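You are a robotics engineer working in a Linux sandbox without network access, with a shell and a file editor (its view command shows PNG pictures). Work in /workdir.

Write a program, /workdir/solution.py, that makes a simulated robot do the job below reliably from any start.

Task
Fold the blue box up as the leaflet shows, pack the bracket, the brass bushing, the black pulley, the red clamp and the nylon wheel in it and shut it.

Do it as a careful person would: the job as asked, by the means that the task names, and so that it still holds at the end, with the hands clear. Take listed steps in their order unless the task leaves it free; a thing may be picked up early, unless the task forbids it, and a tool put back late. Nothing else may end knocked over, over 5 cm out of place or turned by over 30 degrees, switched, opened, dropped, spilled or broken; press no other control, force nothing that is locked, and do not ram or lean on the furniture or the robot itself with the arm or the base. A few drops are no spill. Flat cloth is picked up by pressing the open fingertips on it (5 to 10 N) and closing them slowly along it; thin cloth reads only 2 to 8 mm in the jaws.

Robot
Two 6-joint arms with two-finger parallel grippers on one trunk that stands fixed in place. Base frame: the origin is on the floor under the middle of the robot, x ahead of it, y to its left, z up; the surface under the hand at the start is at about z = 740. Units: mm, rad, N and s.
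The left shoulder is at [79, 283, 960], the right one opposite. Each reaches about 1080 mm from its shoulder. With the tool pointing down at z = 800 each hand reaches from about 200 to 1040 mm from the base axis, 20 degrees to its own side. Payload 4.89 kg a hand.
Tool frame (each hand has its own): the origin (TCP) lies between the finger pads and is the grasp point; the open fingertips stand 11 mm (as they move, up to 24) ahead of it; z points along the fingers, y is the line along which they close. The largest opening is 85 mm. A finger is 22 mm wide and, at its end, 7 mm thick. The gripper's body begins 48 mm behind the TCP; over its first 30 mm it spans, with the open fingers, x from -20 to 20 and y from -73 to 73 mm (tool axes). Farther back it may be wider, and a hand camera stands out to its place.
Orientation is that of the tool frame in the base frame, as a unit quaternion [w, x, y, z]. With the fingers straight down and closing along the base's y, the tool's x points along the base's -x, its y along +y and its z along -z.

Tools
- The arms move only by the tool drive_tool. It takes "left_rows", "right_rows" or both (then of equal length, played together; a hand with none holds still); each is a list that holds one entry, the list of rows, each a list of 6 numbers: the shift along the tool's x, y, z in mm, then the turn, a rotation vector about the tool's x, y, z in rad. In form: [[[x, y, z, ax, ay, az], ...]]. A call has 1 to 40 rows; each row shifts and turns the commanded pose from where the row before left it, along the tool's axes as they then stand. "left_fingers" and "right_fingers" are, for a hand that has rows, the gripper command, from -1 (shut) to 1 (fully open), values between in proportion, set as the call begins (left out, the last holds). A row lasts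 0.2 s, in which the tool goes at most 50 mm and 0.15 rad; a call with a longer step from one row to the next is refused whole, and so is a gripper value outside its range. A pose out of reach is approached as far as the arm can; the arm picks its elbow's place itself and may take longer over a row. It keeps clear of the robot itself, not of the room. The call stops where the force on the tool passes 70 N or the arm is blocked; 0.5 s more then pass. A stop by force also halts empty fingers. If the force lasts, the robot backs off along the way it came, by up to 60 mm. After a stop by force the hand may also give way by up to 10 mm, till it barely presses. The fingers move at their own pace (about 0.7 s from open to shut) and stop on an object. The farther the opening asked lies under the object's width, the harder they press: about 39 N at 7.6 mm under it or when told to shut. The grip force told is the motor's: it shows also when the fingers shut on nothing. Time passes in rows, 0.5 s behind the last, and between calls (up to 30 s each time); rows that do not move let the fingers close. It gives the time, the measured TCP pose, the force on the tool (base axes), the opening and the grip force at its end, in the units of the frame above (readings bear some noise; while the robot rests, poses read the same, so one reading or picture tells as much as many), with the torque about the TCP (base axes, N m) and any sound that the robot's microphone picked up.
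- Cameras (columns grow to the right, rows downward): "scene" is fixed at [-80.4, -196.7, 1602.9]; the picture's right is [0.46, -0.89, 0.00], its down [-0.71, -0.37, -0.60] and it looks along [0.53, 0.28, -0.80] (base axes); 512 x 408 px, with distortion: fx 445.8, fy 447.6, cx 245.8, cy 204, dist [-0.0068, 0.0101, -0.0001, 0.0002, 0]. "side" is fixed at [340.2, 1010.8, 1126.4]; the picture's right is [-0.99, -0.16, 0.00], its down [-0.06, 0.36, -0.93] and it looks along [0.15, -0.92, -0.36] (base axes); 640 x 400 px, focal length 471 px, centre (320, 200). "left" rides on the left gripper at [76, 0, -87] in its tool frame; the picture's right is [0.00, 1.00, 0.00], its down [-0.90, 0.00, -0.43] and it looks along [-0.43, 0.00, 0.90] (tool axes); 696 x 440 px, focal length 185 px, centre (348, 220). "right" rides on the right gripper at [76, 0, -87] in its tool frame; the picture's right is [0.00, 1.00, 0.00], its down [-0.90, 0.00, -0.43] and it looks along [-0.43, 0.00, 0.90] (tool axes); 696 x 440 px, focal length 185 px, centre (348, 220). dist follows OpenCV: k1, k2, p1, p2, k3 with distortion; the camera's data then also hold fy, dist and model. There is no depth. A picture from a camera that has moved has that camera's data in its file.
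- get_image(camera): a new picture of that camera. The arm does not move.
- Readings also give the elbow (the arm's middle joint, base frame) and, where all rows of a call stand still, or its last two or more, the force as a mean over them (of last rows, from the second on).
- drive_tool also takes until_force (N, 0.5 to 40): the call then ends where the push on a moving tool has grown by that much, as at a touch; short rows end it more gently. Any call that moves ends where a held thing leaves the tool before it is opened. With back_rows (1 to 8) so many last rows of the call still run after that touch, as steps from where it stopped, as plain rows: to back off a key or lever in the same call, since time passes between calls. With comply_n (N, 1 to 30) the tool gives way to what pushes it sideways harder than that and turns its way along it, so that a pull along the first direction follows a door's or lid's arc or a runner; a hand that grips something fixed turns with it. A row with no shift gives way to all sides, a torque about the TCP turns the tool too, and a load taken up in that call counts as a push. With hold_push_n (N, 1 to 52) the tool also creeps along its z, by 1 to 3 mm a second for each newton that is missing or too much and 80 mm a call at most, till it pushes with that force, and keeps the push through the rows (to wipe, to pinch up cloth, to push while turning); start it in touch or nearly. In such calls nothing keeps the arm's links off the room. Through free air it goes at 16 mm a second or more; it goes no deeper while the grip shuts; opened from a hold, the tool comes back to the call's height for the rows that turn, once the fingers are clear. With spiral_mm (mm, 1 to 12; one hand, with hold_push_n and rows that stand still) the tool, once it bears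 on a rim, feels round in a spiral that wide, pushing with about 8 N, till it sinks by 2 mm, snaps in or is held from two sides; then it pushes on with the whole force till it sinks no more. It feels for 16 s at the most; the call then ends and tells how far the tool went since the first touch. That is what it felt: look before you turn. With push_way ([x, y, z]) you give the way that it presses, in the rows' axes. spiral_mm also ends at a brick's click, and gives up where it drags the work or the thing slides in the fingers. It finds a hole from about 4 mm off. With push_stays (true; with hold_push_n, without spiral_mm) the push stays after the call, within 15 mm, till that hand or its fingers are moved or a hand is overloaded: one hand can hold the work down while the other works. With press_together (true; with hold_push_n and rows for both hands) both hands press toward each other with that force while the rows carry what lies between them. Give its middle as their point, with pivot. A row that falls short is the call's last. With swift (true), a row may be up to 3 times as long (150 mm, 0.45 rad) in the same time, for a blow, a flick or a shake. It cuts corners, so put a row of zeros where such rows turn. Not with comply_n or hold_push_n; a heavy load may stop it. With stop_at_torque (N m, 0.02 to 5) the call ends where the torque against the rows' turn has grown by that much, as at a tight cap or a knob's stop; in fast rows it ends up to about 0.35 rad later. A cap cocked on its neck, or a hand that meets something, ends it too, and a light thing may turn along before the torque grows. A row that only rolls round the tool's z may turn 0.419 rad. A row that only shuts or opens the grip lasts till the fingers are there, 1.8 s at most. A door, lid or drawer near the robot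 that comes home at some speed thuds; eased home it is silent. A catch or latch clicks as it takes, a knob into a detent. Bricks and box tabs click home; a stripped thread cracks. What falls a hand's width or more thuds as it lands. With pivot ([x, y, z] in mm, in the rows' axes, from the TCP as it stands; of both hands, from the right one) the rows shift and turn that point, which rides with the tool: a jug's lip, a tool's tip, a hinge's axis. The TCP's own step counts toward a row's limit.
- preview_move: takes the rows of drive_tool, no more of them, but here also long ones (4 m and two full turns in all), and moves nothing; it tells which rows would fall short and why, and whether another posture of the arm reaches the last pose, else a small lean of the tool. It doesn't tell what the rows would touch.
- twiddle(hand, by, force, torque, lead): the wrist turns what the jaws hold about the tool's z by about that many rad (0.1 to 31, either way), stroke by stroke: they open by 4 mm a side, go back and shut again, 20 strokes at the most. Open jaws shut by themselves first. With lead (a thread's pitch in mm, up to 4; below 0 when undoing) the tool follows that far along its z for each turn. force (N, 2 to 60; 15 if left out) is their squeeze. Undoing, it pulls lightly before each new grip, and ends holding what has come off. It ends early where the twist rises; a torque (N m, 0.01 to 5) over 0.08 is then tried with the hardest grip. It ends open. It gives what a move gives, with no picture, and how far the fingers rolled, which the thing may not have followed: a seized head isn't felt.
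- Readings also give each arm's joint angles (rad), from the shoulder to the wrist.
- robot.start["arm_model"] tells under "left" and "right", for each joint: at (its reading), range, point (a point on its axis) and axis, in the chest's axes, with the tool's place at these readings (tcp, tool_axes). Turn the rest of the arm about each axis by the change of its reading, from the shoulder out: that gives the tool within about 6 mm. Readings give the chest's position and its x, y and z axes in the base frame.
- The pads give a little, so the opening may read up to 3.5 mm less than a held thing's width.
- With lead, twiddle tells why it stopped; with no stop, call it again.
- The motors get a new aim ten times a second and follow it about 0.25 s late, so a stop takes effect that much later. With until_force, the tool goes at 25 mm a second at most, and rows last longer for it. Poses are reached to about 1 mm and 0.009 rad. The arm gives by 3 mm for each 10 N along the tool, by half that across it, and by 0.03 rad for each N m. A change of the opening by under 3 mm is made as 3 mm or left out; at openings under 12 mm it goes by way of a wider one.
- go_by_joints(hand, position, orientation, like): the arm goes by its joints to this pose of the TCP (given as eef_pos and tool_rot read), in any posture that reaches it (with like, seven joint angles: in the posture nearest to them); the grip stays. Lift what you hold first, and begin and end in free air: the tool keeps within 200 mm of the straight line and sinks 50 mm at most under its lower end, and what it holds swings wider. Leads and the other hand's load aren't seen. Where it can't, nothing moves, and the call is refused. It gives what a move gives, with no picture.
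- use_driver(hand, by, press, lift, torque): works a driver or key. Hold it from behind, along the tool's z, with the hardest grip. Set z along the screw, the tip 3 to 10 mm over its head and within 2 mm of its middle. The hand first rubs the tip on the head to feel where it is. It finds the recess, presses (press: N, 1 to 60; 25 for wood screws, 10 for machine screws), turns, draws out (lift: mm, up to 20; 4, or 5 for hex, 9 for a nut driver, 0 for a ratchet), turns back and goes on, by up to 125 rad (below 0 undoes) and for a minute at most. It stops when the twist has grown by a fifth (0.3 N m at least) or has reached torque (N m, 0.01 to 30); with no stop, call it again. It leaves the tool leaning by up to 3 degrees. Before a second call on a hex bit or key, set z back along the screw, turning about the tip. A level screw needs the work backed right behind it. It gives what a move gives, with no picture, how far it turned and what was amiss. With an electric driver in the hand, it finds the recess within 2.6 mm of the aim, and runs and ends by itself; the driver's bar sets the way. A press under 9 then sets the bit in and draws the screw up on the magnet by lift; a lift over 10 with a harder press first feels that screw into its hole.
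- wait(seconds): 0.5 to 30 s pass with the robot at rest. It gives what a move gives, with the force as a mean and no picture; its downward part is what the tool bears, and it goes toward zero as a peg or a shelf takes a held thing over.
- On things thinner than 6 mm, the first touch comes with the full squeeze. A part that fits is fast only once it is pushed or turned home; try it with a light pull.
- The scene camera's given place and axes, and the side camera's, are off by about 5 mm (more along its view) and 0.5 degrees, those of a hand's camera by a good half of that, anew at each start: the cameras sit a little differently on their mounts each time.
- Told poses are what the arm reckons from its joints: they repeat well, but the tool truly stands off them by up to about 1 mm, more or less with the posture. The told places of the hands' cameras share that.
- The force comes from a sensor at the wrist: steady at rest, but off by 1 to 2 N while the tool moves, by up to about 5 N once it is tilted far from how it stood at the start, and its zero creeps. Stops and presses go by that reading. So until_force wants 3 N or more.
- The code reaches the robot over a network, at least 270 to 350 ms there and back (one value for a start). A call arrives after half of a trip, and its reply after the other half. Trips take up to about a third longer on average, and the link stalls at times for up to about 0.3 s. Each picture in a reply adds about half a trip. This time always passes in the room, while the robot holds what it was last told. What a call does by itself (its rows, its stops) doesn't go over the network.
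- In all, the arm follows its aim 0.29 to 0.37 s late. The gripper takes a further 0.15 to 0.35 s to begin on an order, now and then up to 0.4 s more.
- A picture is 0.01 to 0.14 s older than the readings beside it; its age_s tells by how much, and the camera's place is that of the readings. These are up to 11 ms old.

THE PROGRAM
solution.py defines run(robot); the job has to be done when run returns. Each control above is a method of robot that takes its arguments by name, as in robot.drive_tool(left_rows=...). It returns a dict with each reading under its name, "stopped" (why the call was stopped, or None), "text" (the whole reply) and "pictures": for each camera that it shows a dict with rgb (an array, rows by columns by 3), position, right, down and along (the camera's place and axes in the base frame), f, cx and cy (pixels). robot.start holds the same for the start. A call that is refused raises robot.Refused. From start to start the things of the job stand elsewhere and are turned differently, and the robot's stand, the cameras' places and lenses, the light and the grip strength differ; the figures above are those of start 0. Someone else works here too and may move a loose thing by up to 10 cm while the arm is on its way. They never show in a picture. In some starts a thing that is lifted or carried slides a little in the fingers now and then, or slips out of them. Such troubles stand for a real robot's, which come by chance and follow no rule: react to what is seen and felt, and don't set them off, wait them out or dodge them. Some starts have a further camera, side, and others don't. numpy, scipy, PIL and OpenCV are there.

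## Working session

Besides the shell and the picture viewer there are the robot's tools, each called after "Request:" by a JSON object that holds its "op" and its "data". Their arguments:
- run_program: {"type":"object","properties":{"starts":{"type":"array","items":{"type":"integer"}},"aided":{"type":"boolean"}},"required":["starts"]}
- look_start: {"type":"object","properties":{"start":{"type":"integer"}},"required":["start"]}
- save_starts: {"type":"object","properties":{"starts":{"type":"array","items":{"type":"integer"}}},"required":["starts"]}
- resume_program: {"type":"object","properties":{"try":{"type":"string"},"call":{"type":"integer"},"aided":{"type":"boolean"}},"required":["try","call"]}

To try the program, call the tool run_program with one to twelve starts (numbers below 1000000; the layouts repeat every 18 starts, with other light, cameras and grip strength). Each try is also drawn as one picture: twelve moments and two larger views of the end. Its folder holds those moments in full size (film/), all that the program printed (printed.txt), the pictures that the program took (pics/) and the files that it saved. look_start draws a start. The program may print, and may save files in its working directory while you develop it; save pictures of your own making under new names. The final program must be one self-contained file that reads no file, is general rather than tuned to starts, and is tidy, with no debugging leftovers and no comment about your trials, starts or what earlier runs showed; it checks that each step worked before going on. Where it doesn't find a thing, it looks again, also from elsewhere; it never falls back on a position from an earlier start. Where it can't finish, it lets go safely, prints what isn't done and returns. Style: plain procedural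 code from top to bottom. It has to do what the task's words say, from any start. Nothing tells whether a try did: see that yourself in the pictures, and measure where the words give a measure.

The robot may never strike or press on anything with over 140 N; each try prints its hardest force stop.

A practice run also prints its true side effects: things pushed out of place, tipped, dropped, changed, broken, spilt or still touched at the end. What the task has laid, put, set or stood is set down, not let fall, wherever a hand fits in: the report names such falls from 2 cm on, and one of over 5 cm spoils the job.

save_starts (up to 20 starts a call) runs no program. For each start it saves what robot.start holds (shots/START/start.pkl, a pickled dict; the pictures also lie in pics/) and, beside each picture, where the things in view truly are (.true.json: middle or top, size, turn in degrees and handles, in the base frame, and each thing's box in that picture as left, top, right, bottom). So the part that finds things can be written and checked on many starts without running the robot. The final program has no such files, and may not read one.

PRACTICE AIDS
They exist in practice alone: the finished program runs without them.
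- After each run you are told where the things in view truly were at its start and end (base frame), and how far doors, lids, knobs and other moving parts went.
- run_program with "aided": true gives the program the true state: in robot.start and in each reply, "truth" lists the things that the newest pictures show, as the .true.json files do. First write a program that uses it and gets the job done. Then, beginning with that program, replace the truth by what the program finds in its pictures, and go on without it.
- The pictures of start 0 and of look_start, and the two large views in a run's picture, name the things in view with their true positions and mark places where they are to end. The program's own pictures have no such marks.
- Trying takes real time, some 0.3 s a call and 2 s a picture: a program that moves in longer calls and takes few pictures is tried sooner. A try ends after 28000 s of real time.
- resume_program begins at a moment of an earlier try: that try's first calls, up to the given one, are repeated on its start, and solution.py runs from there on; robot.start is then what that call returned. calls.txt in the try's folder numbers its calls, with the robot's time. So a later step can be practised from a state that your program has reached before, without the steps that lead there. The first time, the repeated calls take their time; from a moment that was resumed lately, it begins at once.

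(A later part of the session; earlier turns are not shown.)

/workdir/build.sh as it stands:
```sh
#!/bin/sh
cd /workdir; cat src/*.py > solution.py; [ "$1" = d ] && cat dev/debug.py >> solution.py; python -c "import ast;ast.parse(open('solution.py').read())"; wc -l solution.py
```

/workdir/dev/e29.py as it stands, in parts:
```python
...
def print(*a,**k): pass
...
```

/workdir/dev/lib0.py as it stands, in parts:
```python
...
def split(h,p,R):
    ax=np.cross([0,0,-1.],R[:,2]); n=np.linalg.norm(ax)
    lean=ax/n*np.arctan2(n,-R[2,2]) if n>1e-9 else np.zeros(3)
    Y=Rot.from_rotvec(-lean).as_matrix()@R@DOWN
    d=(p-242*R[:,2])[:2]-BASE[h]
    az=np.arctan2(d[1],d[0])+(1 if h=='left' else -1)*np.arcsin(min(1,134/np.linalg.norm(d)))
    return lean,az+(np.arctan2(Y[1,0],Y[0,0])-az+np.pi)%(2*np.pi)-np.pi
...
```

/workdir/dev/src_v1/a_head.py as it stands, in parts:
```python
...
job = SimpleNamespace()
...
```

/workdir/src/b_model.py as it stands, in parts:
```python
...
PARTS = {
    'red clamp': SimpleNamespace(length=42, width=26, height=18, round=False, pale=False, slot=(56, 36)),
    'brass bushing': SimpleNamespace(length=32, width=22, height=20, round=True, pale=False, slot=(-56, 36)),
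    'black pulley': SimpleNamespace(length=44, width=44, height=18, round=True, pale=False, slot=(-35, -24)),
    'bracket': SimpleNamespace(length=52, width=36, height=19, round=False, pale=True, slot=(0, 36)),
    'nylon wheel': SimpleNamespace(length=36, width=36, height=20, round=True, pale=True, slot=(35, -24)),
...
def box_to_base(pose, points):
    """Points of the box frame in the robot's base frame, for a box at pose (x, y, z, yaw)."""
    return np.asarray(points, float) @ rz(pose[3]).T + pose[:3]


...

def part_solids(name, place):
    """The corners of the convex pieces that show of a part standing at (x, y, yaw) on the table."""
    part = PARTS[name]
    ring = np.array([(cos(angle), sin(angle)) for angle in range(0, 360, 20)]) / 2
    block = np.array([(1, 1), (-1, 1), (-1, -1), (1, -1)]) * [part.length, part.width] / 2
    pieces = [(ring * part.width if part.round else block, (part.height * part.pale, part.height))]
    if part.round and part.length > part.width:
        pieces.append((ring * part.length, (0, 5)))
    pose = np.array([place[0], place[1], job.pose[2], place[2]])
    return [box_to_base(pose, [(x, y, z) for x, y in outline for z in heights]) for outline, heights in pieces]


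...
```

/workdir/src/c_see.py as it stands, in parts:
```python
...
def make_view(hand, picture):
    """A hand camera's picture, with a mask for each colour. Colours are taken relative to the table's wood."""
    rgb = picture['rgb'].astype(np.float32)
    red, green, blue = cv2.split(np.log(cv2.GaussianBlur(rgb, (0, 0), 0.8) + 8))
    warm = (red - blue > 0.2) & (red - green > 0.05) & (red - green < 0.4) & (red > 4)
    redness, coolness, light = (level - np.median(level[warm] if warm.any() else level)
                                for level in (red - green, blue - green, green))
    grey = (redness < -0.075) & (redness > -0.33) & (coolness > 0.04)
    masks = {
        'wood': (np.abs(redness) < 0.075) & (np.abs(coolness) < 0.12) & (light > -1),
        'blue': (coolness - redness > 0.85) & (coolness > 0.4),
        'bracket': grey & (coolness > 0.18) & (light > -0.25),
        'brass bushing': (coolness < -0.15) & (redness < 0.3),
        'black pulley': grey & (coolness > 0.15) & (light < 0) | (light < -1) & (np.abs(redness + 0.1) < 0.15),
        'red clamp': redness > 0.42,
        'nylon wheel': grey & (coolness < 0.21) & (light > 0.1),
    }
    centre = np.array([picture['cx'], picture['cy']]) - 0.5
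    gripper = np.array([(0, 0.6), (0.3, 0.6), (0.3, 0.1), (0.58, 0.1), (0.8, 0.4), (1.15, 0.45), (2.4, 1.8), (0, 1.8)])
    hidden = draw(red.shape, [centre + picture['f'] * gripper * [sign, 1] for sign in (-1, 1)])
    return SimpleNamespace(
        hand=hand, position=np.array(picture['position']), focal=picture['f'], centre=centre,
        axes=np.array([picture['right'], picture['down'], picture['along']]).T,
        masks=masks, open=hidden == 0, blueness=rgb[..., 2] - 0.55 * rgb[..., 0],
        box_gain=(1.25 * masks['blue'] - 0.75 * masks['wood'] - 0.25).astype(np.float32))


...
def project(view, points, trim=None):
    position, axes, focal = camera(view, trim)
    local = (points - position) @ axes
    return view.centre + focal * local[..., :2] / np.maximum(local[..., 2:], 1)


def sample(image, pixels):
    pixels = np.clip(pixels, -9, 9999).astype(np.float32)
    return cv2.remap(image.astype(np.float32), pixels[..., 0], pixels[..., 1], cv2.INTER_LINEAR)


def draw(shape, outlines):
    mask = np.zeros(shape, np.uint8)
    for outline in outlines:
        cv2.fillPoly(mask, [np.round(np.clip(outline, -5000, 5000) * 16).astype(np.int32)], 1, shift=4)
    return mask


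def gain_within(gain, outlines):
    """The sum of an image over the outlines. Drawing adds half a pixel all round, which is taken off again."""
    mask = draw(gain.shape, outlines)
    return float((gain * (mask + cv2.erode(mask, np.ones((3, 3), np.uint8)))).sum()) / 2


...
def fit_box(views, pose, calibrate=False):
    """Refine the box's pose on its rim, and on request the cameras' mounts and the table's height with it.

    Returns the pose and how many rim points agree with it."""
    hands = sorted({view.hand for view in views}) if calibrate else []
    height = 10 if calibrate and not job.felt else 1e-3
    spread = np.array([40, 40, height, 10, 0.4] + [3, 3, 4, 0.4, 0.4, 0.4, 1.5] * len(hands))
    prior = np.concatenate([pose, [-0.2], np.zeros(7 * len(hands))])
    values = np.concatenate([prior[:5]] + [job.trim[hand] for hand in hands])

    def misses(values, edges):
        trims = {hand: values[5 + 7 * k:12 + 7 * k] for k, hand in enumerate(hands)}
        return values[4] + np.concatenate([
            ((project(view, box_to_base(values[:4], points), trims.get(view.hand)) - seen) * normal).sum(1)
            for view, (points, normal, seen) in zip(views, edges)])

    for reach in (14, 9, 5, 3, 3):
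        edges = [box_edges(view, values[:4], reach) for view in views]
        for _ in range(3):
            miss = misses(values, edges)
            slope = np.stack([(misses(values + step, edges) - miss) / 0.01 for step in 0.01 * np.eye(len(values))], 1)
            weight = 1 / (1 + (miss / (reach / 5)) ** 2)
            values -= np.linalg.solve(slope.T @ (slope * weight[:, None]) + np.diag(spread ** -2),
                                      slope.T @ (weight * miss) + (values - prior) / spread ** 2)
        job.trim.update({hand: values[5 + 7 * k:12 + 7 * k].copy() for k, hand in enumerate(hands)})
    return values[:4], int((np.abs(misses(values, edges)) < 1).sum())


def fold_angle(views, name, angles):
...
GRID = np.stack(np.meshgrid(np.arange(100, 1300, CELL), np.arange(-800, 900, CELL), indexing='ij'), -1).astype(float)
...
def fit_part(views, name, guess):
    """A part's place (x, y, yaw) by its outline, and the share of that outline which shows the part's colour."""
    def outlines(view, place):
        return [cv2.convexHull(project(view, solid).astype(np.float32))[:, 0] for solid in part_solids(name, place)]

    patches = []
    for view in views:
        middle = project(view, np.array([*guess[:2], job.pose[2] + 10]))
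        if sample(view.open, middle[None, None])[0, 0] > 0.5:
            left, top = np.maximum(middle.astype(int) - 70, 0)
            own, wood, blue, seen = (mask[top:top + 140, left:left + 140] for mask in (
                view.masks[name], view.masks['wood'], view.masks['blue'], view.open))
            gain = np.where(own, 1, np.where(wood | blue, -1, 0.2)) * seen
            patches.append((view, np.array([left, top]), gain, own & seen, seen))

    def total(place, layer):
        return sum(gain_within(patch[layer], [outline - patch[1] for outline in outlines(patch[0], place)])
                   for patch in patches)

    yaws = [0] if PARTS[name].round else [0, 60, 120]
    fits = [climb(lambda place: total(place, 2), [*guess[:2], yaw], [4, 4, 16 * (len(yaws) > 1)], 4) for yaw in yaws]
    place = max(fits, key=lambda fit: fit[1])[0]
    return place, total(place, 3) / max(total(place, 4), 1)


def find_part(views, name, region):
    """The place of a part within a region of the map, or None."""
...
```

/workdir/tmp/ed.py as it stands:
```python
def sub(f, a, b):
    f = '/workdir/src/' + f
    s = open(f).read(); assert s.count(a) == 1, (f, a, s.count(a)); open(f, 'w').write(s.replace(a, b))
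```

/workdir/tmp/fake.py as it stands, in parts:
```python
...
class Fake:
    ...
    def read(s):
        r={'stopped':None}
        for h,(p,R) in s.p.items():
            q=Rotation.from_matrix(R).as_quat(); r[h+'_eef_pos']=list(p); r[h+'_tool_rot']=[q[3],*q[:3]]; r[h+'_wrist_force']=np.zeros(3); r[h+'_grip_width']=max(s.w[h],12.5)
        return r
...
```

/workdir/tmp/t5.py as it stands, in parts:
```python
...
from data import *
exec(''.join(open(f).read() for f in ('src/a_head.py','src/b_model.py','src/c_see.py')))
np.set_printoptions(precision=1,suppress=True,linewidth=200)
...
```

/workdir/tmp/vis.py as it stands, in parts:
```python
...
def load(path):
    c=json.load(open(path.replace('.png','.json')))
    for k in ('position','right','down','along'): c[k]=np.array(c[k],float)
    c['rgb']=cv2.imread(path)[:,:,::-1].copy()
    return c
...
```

```bash
cd /workdir && cat > tmp/t20.py <<'E'
import json, pickle, cv2, numpy as np, sys, glob
sys.path.insert(0, '/workdir'); import solution as S
np.set_printoptions(precision=2, suppress=True, linewidth=220)
def pic(f):
    d = json.load(open(f + '.json')); d['rgb'] = cv2.imread(f + '.png')[..., ::-1]; return d
S.job.pose = np.array([0, 0, 740., 0]); S.job.trim = {h: np.zeros(7) for h in ('left', 'right')}
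res = {n: [] for n in S.PARTS}; crops = {n: [] for n in S.PARTS}
for s in sorted(int(d.split('/')[-1]) for d in glob.glob('shots/*')):
    for h in ('left', 'right'):
        f = f'shots/{s}/pics/000_{h}'; p = pic(f); v = S.make_view(h, p)
        for t in json.load(open(f + '.true.json'))['things']:
            name = t['name']
            if name not in S.PARTS: continue
            place = np.array([*t['centre'][:2], t['yaw']])
            mid = S.project(v, np.array([*place[:2], 755]))
            if not (24 < mid[0] < 672 and 24 < mid[1] < 416): continue
            if S.sample(v.open, mid[None, None])[0, 0] < 0.5 or np.linalg.norm(place[:2] - v.position[:2]) > 1.3 * (v.position[2] - 755): continue
            fit, match = S.fit_part([v], name, place)
            res[name].append((match, s, h, np.linalg.norm(fit[:2] - place[:2])))
            x, y = mid.astype(int); c = p['rgb'][y - 24:y + 24, x - 24:x + 24, ::-1].copy(); c2 = c.copy()
            c2[v.masks[name][y - 24:y + 24, x - 24:x + 24]] = (255, 0, 255); c2[v.masks['wood'][y - 24:y + 24, x - 24:x + 24]] = (0, 255, 0)
            cv2.putText(c, str(s), (0, 9), 0, 0.3, (0, 0, 255))
            crops[name].append((match, np.vstack([c, c2])))
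rows = []
for n in res:
    r = sorted(res[n]); print(n, len(r), [(round(m, 2), s, h[0], round(e, 1)) for m, s, h, e in r[:7]], 'maxerr', max(x[3] for x in r))
    rows.append(np.hstack([c for m, c in sorted(crops[n], key=lambda x: x[0])[:14]]))
cv2.imwrite('tmp/a.png', cv2.resize(np.vstack(rows), None, fx=2.4, fy=2.4))
E
./build.sh; python tmp/t20.py
```

```text
1252 solution.py
red clamp 75 [(0.27, 119, 'r', np.float64(3.6)), (0.36, 136, 'r', np.float64(4.9)), (0.42, 135, 'r', np.float64(4.0)), (0.69, 11, 'r', np.float64(2.9)), (0.73, 118, 'l', np.float64(4.0)), (0.8, 9, 'r', np.float64(0.0)), (0.81, 100, 'l', np.float64(4.5))] maxerr 11.412712210513327
brass bushing 87 [(0.33, 107, 'r', np.float64(5.0)), (0.4, 116, 'r', np.float64(4.1)), (0.42, 136, 'r', np.float64(4.5)), (0.46, 8, 'r', np.float64(3.5)), (0.49, 139, 'r', np.float64(1.1)), (0.49, 121, 'r', np.float64(6.5)), (0.54, 7, 'r', np.float64(6.3))] maxerr 11.045361017187261
black pulley 86 [(0.75, 7, 'l', np.float64(7.3)), (0.78, 126, 'l', np.float64(6.3)), (0.78, 111, 'l', np.float64(10.0)), (0.79, 5, 'l', np.float64(1.5)), (0.79, 128, 'l', np.float64(2.8)), (0.79, 133, 'l', np.float64(3.6)), (0.8, 120, 'l', np.float64(5.4))] maxerr 10.51189802081432
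bracket 81 [(0.0, 4, 'r', np.float64(10.1)), (0.8, 122, 'l', np.float64(10.8)), (0.8, 3, 'l', np.float64(12.2)), (0.82, 130, 'r', np.float64(1.4)), (0.82, 114, 'l', np.float64(2.0)), (0.82, 15, 'l', np.float64(5.4)), (0.82, 119, 'l', np.float64(6.2))] maxerr 12.165525060596439
nylon wheel 92 [(0.25, 135, 'r', np.float64(2.5)), (0.25, 123, 'l', np.float64(4.2)), (0.31, 7, 'r', np.float64(4.7)), (0.43, 119, 'r', np.float64(2.7)), (0.46, 13, 'r', np.float64(9.2)), (0.49, 107, 'r', np.float64(5.1)), (0.58, 138, 'r', np.float64(5.3))] maxerr 12.658988901172163
```

View /workdir/tmp/a.png

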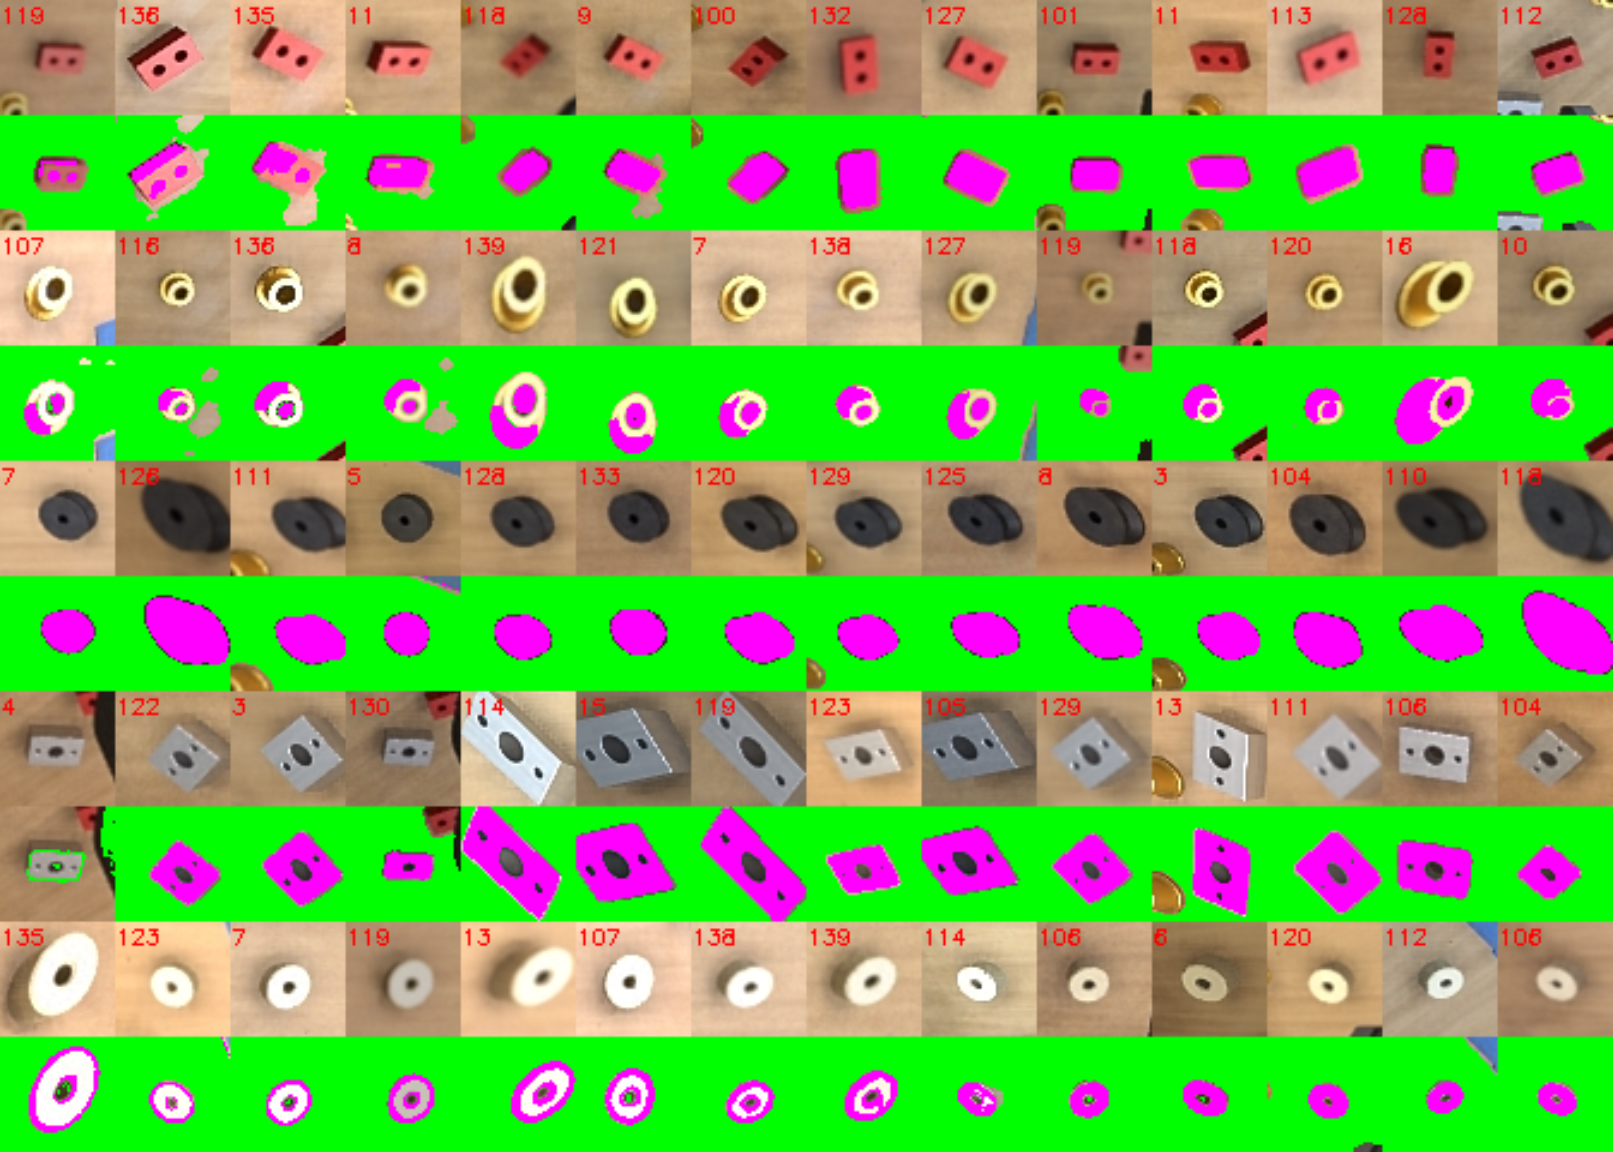

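```bash
cd /workdir && python - <<'E'
import cv2, numpy as np, json, glob
ims=[cv2.imread(f'shots/{s}/pics/000_right.png') for s in (4,119,135,107,130,136)]
cv2.imwrite('tmp/a.png', np.vstack([np.hstack(ims[i:i+2]) for i in (0,2,4)]))
for s in range(18):
    n=set()
    for f in glob.glob(f'shots/{s}/pics/*.true.json'):
        n|={t['name'] for t in json.load(open(f))['things'] if not t['name'].startswith('blue box')}
    print(s, n-{'bracket','brass bushing','black pulley','red clamp','nylon wheel','box leaflet'})
E
```

```text
0 {'graduated collar', 'small handwheel'}
1 {'green work shirt'}
2 set()
3 set()
4 {'bronze half nut'}
5 set()
6 set()
7 set()
8 {'green work shirt'}
9 {'green work shirt'}
10 {'green work shirt'}
11 {'green work shirt'}
12 set()
13 {'green work shirt'}
14 set()
15 set()
16 {'green work shirt'}
17 {'graduated collar'}
```

View /workdir/tmp/a.png

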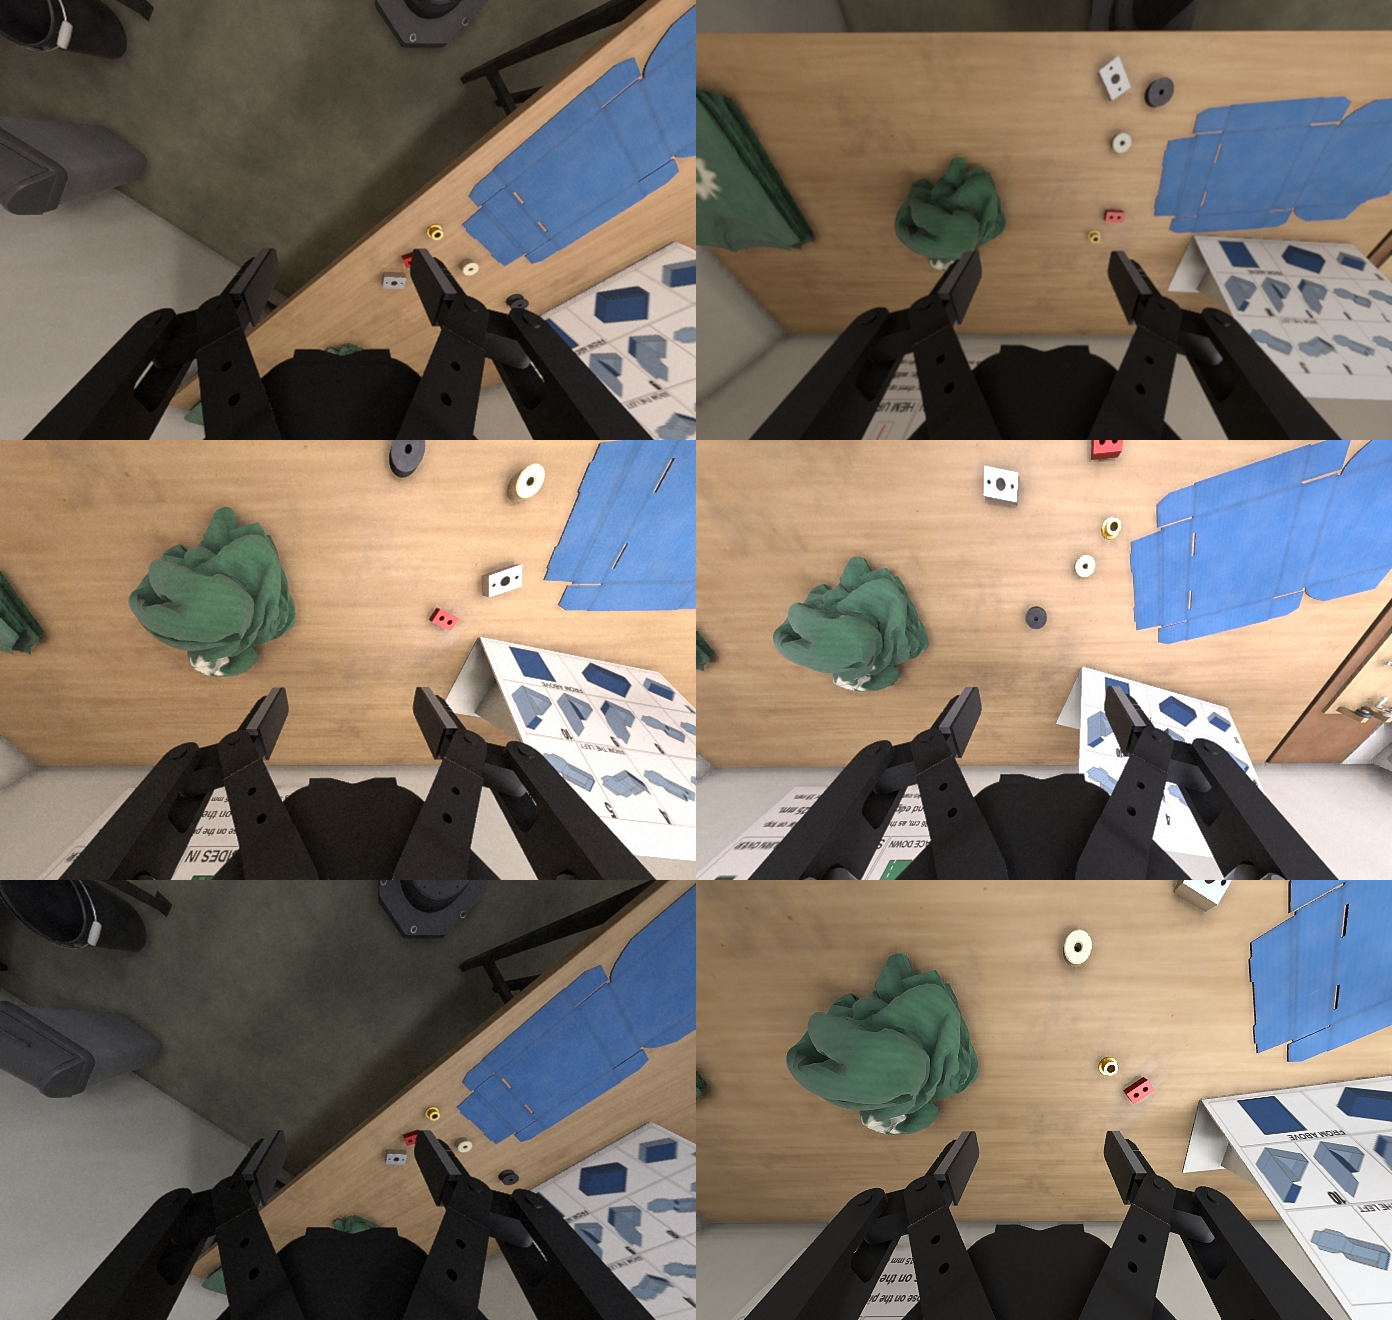

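```bash
cd /workdir && cat > tmp/t21.py <<'E'
import json, pickle, cv2, numpy as np, sys, glob
sys.path.insert(0, '/workdir'); import solution as S
import matplotlib
E
python tmp/t21.py 2>&1 | tail -1
cat > tmp/t21.py <<'E'
import json, pickle, cv2, numpy as np, sys, glob
sys.path.insert(0, '/workdir'); import solution as S
np.set_printoptions(precision=2, suppress=True, linewidth=220)
def pic(f):
    d = json.load(open(f + '.json')); d['rgb'] = cv2.imread(f + '.png')[..., ::-1]; return d
S.job.pose = np.array([0, 0, 740., 0]); S.job.trim = {h: np.zeros(7) for h in ('left', 'right')}
def feats(p):
    rgb = p['rgb'].astype(np.float32)
    red, green, blue = cv2.split(np.log(cv2.GaussianBlur(rgb, (0, 0), 0.8) + 8))
    lit = (red > 4) & (red - green < 0.4)
    warm = lit & (red - blue > 0.7 * np.percentile((red - blue)[lit], 95))
    old = (red - blue > 0.2) & (red - green > 0.05) & (red - green < 0.4) & (red > 4)
    ref = [np.median(l[warm]) for l in (red - green, blue - green, green)]
    ref0 = [np.median(l[old]) for l in (red - green, blue - green, green)]
    return np.dstack([red - green, blue - green, green]) - ref, np.array(ref), np.array(ref0)
img = np.full((900, 1500, 3), 255, np.uint8)
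col = {'red clamp': (0, 0, 255), 'brass bushing': (0, 170, 220), 'black pulley': (0, 0, 0), 'bracket': (255, 0, 0), 'nylon wheel': (0, 160, 0)}
refs = []
for s in sorted(int(d.split('/')[-1]) for d in glob.glob('shots/*')):
    for h in ('left', 'right'):
        f = f'shots/{s}/pics/000_{h}'; p = pic(f); v = S.make_view(h, p); F, ref, ref0 = feats(p); refs.append(ref)
        if np.abs(ref - ref0)[:2].max() > 0.02: print(s, h, ref, ref0)
        for t in json.load(open(f + '.true.json'))['things']:
            name = t['name']
            if name not in S.PARTS: continue
            place = np.array([*t['centre'][:2], t['yaw']])
            mid = S.project(v, np.array([*place[:2], 755]))
            if not (24 < mid[0] < 672 and 24 < mid[1] < 416): continue
            if S.sample(v.open, mid[None, None])[0, 0] < 0.5 or np.linalg.norm(place[:2] - v.position[:2]) > 1.3 * (v.position[2] - 755): continue
            fit, match = S.fit_part([v], name, place)
            m = S.draw(v.open.shape, [cv2.convexHull(S.project(v, s).astype(np.float32))[:, 0] for s in S.part_solids(name, fit)])
            m = (cv2.erode(m, np.ones((5, 5), np.uint8)) > 0) & v.open
            px = F[m]; px = px[np.random.permutation(len(px))[:60]]
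            for r, c, l in px:
                cv2.circle(img, (int(300 + 500 * r), int(450 - 500 * c)), 1, col[name], -1)
                cv2.circle(img, (int(1250 + 200 * l), int(450 - 500 * c)), 1, col[name], -1)
for k in np.arange(-0.8, 0.9, 0.1):
    cv2.line(img, (0, int(450 - 500 * k)), (1500, int(450 - 500 * k)), (200, 200, 200) if abs(k) > .01 else (90, 90, 90)); cv2.line(img, (int(300 + 500 * k), 0), (int(300 + 500 * k), 900), (200, 200, 200) if abs(k) > .01 else (90, 90, 90))
for k in np.arange(-2, 1.1, 0.5): cv2.line(img, (int(1250 + 200 * k), 0), (int(1250 + 200 * k), 900), (200, 200, 200) if abs(k) > .01 else (90, 90, 90))
cv2.imwrite('tmp/a.png', img)
refs = np.array(refs); print(refs.min(0), refs.max(0))
E
python tmp/t21.py
```

```text
ModuleNotFoundError: No module named 'matplotlib'
4 right [ 0.23 -0.28  4.98] [ 0.09 -0.19  4.46]
5 left [ 0.22 -0.4   4.85] [ 0.2  -0.37  4.84]
13 right [ 0.22 -0.3   4.99] [ 0.22 -0.28  5.  ]
14 left [ 0.24 -0.28  4.98] [ 0.24 -0.26  4.87]
104 left [ 0.24 -0.35  4.99] [ 0.23 -0.31  4.81]
123 left [ 0.22 -0.33  5.22] [ 0.21 -0.3   5.2 ]
123 right [ 0.19 -0.31  5.08] [ 0.18 -0.29  5.04]
[ 0.1  -0.4   4.61] [ 0.28 -0.17  5.22]
```

View /workdir/tmp/a.png

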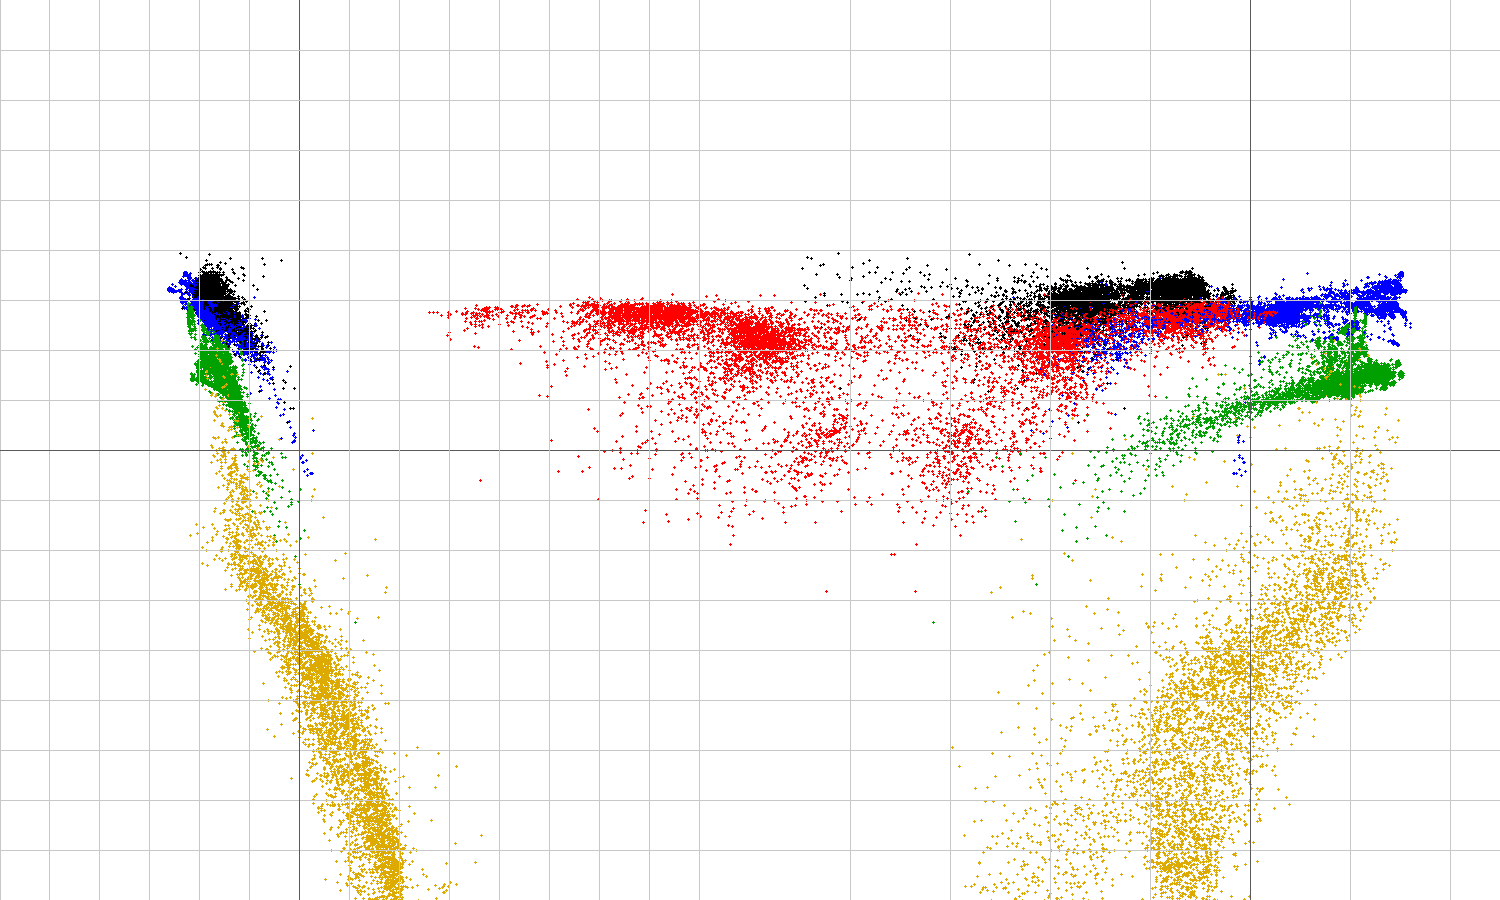

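```bash
cd /workdir && python - <<'E'
import sys; sys.path.insert(0,'tmp')
from ed import sub
sub('c_see.py', """    warm = (red - blue > 0.2) & (red - green > 0.05) & (red - green < 0.4) & (red > 4)
    redness, coolness, light = (level - np.median(level[warm] if warm.any() else level)
                                for level in (red - green, blue - green, green))
    grey = (redness < -0.075) & (redness > -0.33) & (coolness > 0.04)
""", """    warmth = np.maximum(red - blue, 0) * ((red - green < 0.4) & (red > 4))
    warm = warmth >= 0.6 * np.percentile(warmth, 97)
    redness, coolness, light = (level - np.median(level[warm]) for level in (red - green, blue - green, green))
    grey = (redness < -0.075) & (redness > -0.33) & (coolness > 0.04)
    brass = (coolness < -0.15) & (redness < 0.3)
    glare = (redness < -0.075) & (light > 0.1) & (cv2.dilate(brass.astype(np.uint8), np.ones((7, 7), np.uint8)) > 0)
""")
sub('c_see.py', """        'brass bushing': (coolness < -0.15) & (redness < 0.3),""", """        'brass bushing': brass | glare,""")
sub('c_see.py', """        'red clamp': redness > 0.42,
        'nylon wheel': grey & (coolness < 0.21) & (light > 0.1),""", """        'red clamp': (redness > 0.22) & (coolness > -0.15),
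        'nylon wheel': grey & (light > 0.1),""")
sub('c_see.py', '''    """A part's place (x, y, yaw) by its outline, and the share of that outline which shows the part's colour."""
    def outlines(view, place):
        return [cv2.convexHull(project(view, solid).astype(np.float32))[:, 0] for solid in part_solids(name, place)]
''', '''    """A part's place (x, y, yaw) by its outline, and how much more of its colour shows inside that than round it."""
    def outlines(view, place, grown):
        solids = part_solids(name, place, grown)
        return [cv2.convexHull(project(view, solid).astype(np.float32))[:, 0] for solid in solids]
''')
sub('c_see.py', """    def total(place, layer):
        return sum(gain_within(patch[layer], [outline - patch[1] for outline in outlines(patch[0], place)])
""", """    def total(place, layer, grown=0):
        return sum(gain_within(patch[layer], [outline - patch[1] for outline in outlines(patch[0], place, grown)])
""")
sub('c_see.py', """    return place, total(place, 3) / max(total(place, 4), 1)
""", """    (own, area), (wider_own, wider_area) = ([total(place, layer, grown) for layer in (3, 4)] for grown in (0, 14))
    return place, own / max(area, 1) - (wider_own - own) / max(wider_area - area, 1)
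""")
sub('c_see.py', """    for _ in range(3):
        if peaks.max() < 0.15:
            break
        guess = GRID[np.unravel_index(peaks.argmax(), peaks.shape)]
        place, match = fit_part(views, name, guess)
        if match > 0.5:
            return place
        peaks[np.linalg.norm(GRID - guess, axis=2) < 30] = 0
    return None
""", """    best, least = None, 0.45
    for _ in range(3):
        if peaks.max() < 0.12:
            break
        guess = GRID[np.unravel_index(peaks.argmax(), peaks.shape)]
        place, match = fit_part(views, name, guess)
        if match > least:
            best, least = place, match
        peaks[np.linalg.norm(GRID - guess, axis=2) < 30] = 0
    return best
""")
sub('b_model.py', '''def part_solids(name, place):
    """The corners of the convex pieces that show of a part standing at (x, y, yaw) on the table."""''', '''def part_solids(name, place, grown):
    """The corners of the convex pieces that show of a part at (x, y, yaw) on the table, widened by so much."""''')
sub('b_model.py', """ * [part.length, part.width] / 2
    pieces = [(ring * part.width if part.round else block, (part.height * part.pale, part.height))]
    if part.round and part.length > part.width:
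        pieces.append((ring * part.length, (0, 5)))""", """ * [length, width] / 2
    pieces = [(ring * width if part.round else block, (part.height * part.pale, part.height))]
    if part.round and length > width:
        pieces.append((ring * length, (0, 5)))""")
sub('b_model.py', """    part = PARTS[name]
    ring =""", """    part = PARTS[name]
    length, width = part.length + grown, part.width + grown
    ring =""")
E
./build.sh
cat > tmp/t22.py <<'E'
import json, pickle, cv2, numpy as np, sys, glob
sys.path.insert(0, '/workdir'); import solution as S
np.set_printoptions(precision=2, suppress=True, linewidth=220)
def pic(f):
    d = json.load(open(f + '.json')); d['rgb'] = cv2.imread(f + '.png')[..., ::-1]; return d
S.job.pose = np.array([0, 0, 740., 0]); S.job.trim = {h: np.zeros(7) for h in ('left', 'right')}
M = {(a, b): [] for a in S.PARTS for b in S.PARTS}
for s in sorted(int(d.split('/')[-1]) for d in glob.glob('shots/*')):
    for h in ('left', 'right'):
        f = f'shots/{s}/pics/000_{h}'; p = pic(f); v = S.make_view(h, p)
        for t in json.load(open(f + '.true.json'))['things']:
            name = t['name']
            if name not in S.PARTS: continue
            place = np.array([*t['centre'][:2], t['yaw']])
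            mid = S.project(v, np.array([*place[:2], 755]))
            if not (24 < mid[0] < 672 and 24 < mid[1] < 416): continue
            if S.sample(v.open, mid[None, None])[0, 0] < 0.5 or np.linalg.norm(place[:2] - v.position[:2]) > 1.3 * (v.position[2] - 755): continue
            for a in S.PARTS:
                fit, match = S.fit_part([v], a, place)
                if np.linalg.norm(fit[:2] - place[:2]) < 20: M[a, name].append((round(match, 2), s, h[0]))
for a in S.PARTS:
    print(a, 'own low', sorted(M[a, a])[:6], 'median', np.median([m[0] for m in M[a, a]]))
    for b in S.PARTS:
        if a != b and M[a, b] and max(M[a, b])[0] > 0.2: print('    on', b, sorted(M[a, b])[::-1][:6])
E
python tmp/t22.py
```

```text
1258 solution.py
red clamp own low [(0.75, 10, 'l'), (0.76, 100, 'r'), (0.77, 118, 'l'), (0.79, 9, 'r'), (0.79, 114, 'r'), (0.8, 15, 'l')] median 0.85
brass bushing own low [(0.7, 107, 'r'), (0.75, 100, 'r'), (0.75, 129, 'l'), (0.76, 10, 'l'), (0.76, 119, 'r'), (0.76, 130, 'r')] median 0.84
    on nylon wheel [(0.21, 120, 'r'), (0.19, 128, 'r'), (0.18, 110, 'r'), (0.16, 104, 'r'), (0.14, 116, 'r'), (0.12, 136, 'r')]
black pulley own low [(0.75, 7, 'l'), (0.78, 111, 'l'), (0.79, 126, 'l'), (0.79, 128, 'l'), (0.79, 133, 'l'), (0.8, 129, 'l')] median 0.87
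    on bracket [(0.64, 122, 'l'), (0.31, 105, 'l'), (0.25, 104, 'l'), (0.22, 15, 'l'), (0.21, 123, 'l'), (0.2, 129, 'l')]
bracket own low [(0.63, 104, 'r'), (0.63, 115, 'r'), (0.65, 3, 'r'), (0.65, 14, 'r'), (0.65, 122, 'r'), (0.65, 123, 'r')] median 0.75
    on black pulley [(0.59, 3, 'r'), (0.57, 113, 'r'), (0.15, 103, 'r'), (0.15, 101, 'r'), (0.15, 7, 'r'), (0.12, 129, 'r')]
    on nylon wheel [(0.51, 123, 'l'), (0.47, 13, 'r'), (0.46, 119, 'r'), (0.45, 135, 'r'), (0.45, 7, 'r'), (0.42, 107, 'r')]
nylon wheel own low [(0.65, 13, 'r'), (0.65, 127, 'l'), (0.67, 131, 'l'), (0.68, 15, 'r'), (0.69, 102, 'l'), (0.69, 112, 'r')] median 0.76
    on brass bushing [(0.42, 107, 'r'), (0.37, 136, 'r'), (0.13, 139, 'r'), (0.13, 116, 'r'), (0.04, 8, 'r'), (0.0, 138, 'r')]
    on bracket [(0.33, 106, 'r'), (0.33, 11, 'r'), (0.31, 12, 'l'), (0.3, 127, 'r'), (0.29, 139, 'l'), (0.29, 138, 'l')]
```

```bash
cd /workdir && sed -i 's/best, least = None, 0.45/best, least = None, 0.5/' src/c_see.py && ./build.sh && cat > tmp/t23.py <<'E'
import json, pickle, cv2, numpy as np, sys, time, glob, re
sys.path.insert(0, '/workdir'); import solution as S
from numpy import array
np.set_printoptions(precision=2, suppress=True, linewidth=200)
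def pic(f):
    d = json.load(open(f + '.json')); d['rgb'] = cv2.imread(f + '.png')[..., ::-1]; return d
for d in sys.argv[1:]:
    S.job.__dict__.update(pickle.load(open(d + '/job.pkl', 'rb')))
    log = open(d + '/log.txt').read().split('\n')
    fs = [f[:-4] for f in sorted(glob.glob(d + '/pics/*.png')) if '/000_' not in f]
    pics = [i for i, l in enumerate(log) if ' PIC ' in l]
    first = next(l for l in log if l.startswith('== survey'))
    places = {k: np.array([float(x) for x in v.split(',')]) for k, v in re.findall(r"'([a-z ]+)': array\(\[([^\]]*)\]", first)}
    V = lambda f: S.make_view(f.split('_')[-1], pic(f))
    six = [V(f) for f in fs[:6]]
    print(d); S.job.places = {}
    for name in S.PARTS:
        t0 = time.time(); p = S.find_part(six, name, (S.job.inside > 6) & (S.job.room > 8)); t0 = time.time() - t0; S.job.places[name] = p
        far = [S.fit_part(six, name, q)[1] for q in places.values()]
        near = []; box = []
        for i, l in enumerate(log):
            if re.match(r'== take \w+ ' + name, l):
                k = max(j for j, q in enumerate(pics) if q < i)
                near.append(S.fit_part([V(fs[k])], name, np.array([float(x) for x in l[l.index('[') + 1:-1].split()]))[1])
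                for j, q in enumerate(pics):
                    if q > i and j <= k + 2 and log[q].endswith('pack>look'):
                        box.append(S.fit_part([V(fs[j])], name, S.box_to_base(S.job.pose, (*S.PARTS[name].slot, 0)))[1])
        print(f'  {name:14}', p - places[name], f'{t0:.1f}s', np.array(far), 'near', np.array(near), 'box', np.array(box))
E
python tmp/t23.py runs/05[03]_*
```

```text
1258 solution.py
runs/050_start0
  red clamp      [ 0.5  0.  -4. ] 0.2s [0.83 0.   0.   0.   0.  ] near [0.92 0.91] box [0.87]
  brass bushing  [-0.5  0.5  0. ] 0.1s [0.  0.8 0.  0.  0. ] near [0.86 0.86] box [0.82]
  black pulley   [ 0.  -0.5  0. ] 0.2s [0.   0.   0.83 0.1  0.  ] near [0.94 0.93] box [0.9]
  bracket        [ 0. -2.  0.] 0.6s [0.   0.   0.01 0.72 0.  ] near [0.82 0.84] box [0.76]
  nylon wheel    [-0.5 -1.   0. ] 0.2s [0.   0.   0.   0.09 0.72] near [0.84 0.84] box [0.81]
runs/050_start4
  red clamp      [  -1.   -1. -184.] 0.3s [0.83 0.   0.   0.   0.  ] near [0.92] box [0.86]
  brass bushing  [-1.  0.  0.] 0.1s [0.   0.79 0.   0.   0.  ] near [0.89] box [0.81]
  black pulley   [-1.  0.  0.] 0.1s [0.   0.   0.77 0.14 0.  ] near [0.91 0.92] box [0.91]
  bracket        [-1.  0.  0.] 0.4s [0.   0.   0.   0.76 0.  ] near [0.81] box [0.77]
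  nylon wheel    [ 0.  -1.5  0. ] 0.1s [0.   0.   0.   0.1  0.72] near [0.85 0.84] box [0.79]
runs/050_start6
  red clamp      [ -0.5   0.  180. ] 0.2s [0.81 0.   0.   0.   0.  ] near [0.9] box [0.86]
  brass bushing  [0.  0.5 0. ] 0.1s [0.   0.78 0.   0.   0.05] near [0.88 0.88] box [0.82]
  black pulley   [-1.   0.5  0. ] 0.1s [0.   0.03 0.83 0.1  0.  ] near [0.92 0.92] box [0.9]
  bracket        [ 1.  0. -4.] 0.6s [ 0.    0.03 -0.    0.66  0.  ] near [0.78 0.82] box [0.76]
  nylon wheel    [0. 0. 0.] 0.2s [ 0.   -0.    0.    0.08  0.74] near [0.82 0.81] box [0.8]
runs/050_start9
  red clamp      [ 1. -2.  4.] 0.2s [0.79 0.   0.   0.   0.  ] near [0.88] box [0.85]
  brass bushing  [ 0.  -1.5  0. ] 0.1s [0.   0.79 0.   0.   0.  ] near [0.86] box [0.78]
  black pulley   [ 1.  -1.5  0. ] 0.1s [0.   0.26 0.79 0.12 0.  ] near [0.92 0.93] box [0.9]
  bracket        [1. 0. 4.] 0.7s [0.   0.   0.   0.69 0.  ] near [0.82] box [0.73]
  nylon wheel    [0.5 0.  0. ] 0.2s [0.   0.   0.   0.09 0.71] near [0.85] box [0.81]
runs/053_start2
  red clamp      [ 0.5  0.  -2. ] 0.2s [0.85 0.   0.   0.   0.  ] near [0.93] box [0.86]
  brass bushing  [0.  0.5 0. ] 0.1s [0.   0.82 0.   0.   0.  ] near [0.88 0.88] box [0.81]
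  black pulley   [ 0.  -0.5  0. ] 0.1s [ 0.   -0.    0.84  0.11  0.  ] near [0.93 0.93] box [0.9]
  bracket        [ 0.   1.5 -2. ] 0.6s [ 0.   -0.02  0.07  0.7   0.  ] near [0.82] box [0.76]
  nylon wheel    [0.  0.5 0. ] 0.2s [ 0.   -0.    0.    0.09  0.74] near [0.84 0.84] box [0.8]
runs/053_start3
  red clamp      [-1.  0.  0.] 0.2s [0.84 0.   0.   0.   0.  ] near [0.92] box [0.86]
  brass bushing  [ 0.  -0.5  0. ] 0.1s [0.  0.8 0.  0.  0. ] near [0.87] box [0.74 0.73]
  black pulley   [-0.5 -0.5  0. ] 0.2s [0.   0.   0.81 0.12 0.  ] near [0.93] box [0.9]
  bracket        [  1.   -0.5 182. ] 0.6s [0.   0.   0.   0.71 0.  ] near [0.8] box [0.73]
  nylon wheel    [0.5 1.  0. ] 0.2s [0.   0.   0.   0.22 0.71] near [0.82 0.82] box [0.81]
runs/053_start5
  red clamp      [-2. -1.  6.] 0.3s [0.81 0.   0.   0.   0.  ] near [0.92] box [0.86]
  brass bushing  [0.5 0.5 0. ] 0.1s [0.  0.8 0.  0.  0. ] near [0.89] box [0.82]
  black pulley   [-0.5 -1.5  0. ] 0.1s [0.   0.   0.82 0.09 0.  ] near [0.92 0.9 ] box [0.91]
  bracket        [0.  0.5 0. ] 0.5s [0.   0.   0.   0.73 0.  ] near [0.83] box [0.75]
  nylon wheel    [-3.   0.5  0. ] 0.2s [0.   0.   0.   0.08 0.68] near [0.82] box [0.81]
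runs/053_start7
  red clamp      [-0.5  1.5  0. ] 0.2s [0.81 0.   0.   0.   0.  ] near [] box []
  brass bushing  [-1.   1.5  0. ] 0.1s [0.   0.77 0.   0.   0.  ] near [0.89 0.77 0.74 0.8 ] box [0.74 0.47 0.74 0.59 0.74 0.45]
  black pulley   [ 0.  -0.5  0. ] 0.1s [0.   0.   0.82 0.13 0.  ] near [0.93] box []
  bracket        [-1.5  0.   0. ] 0.6s [0.   0.   0.   0.64 0.06] near [] box []
  nylon wheel    [-1.5  0.5  0. ] 0.2s [0.   0.02 0.   0.08 0.68] near [] box []
```

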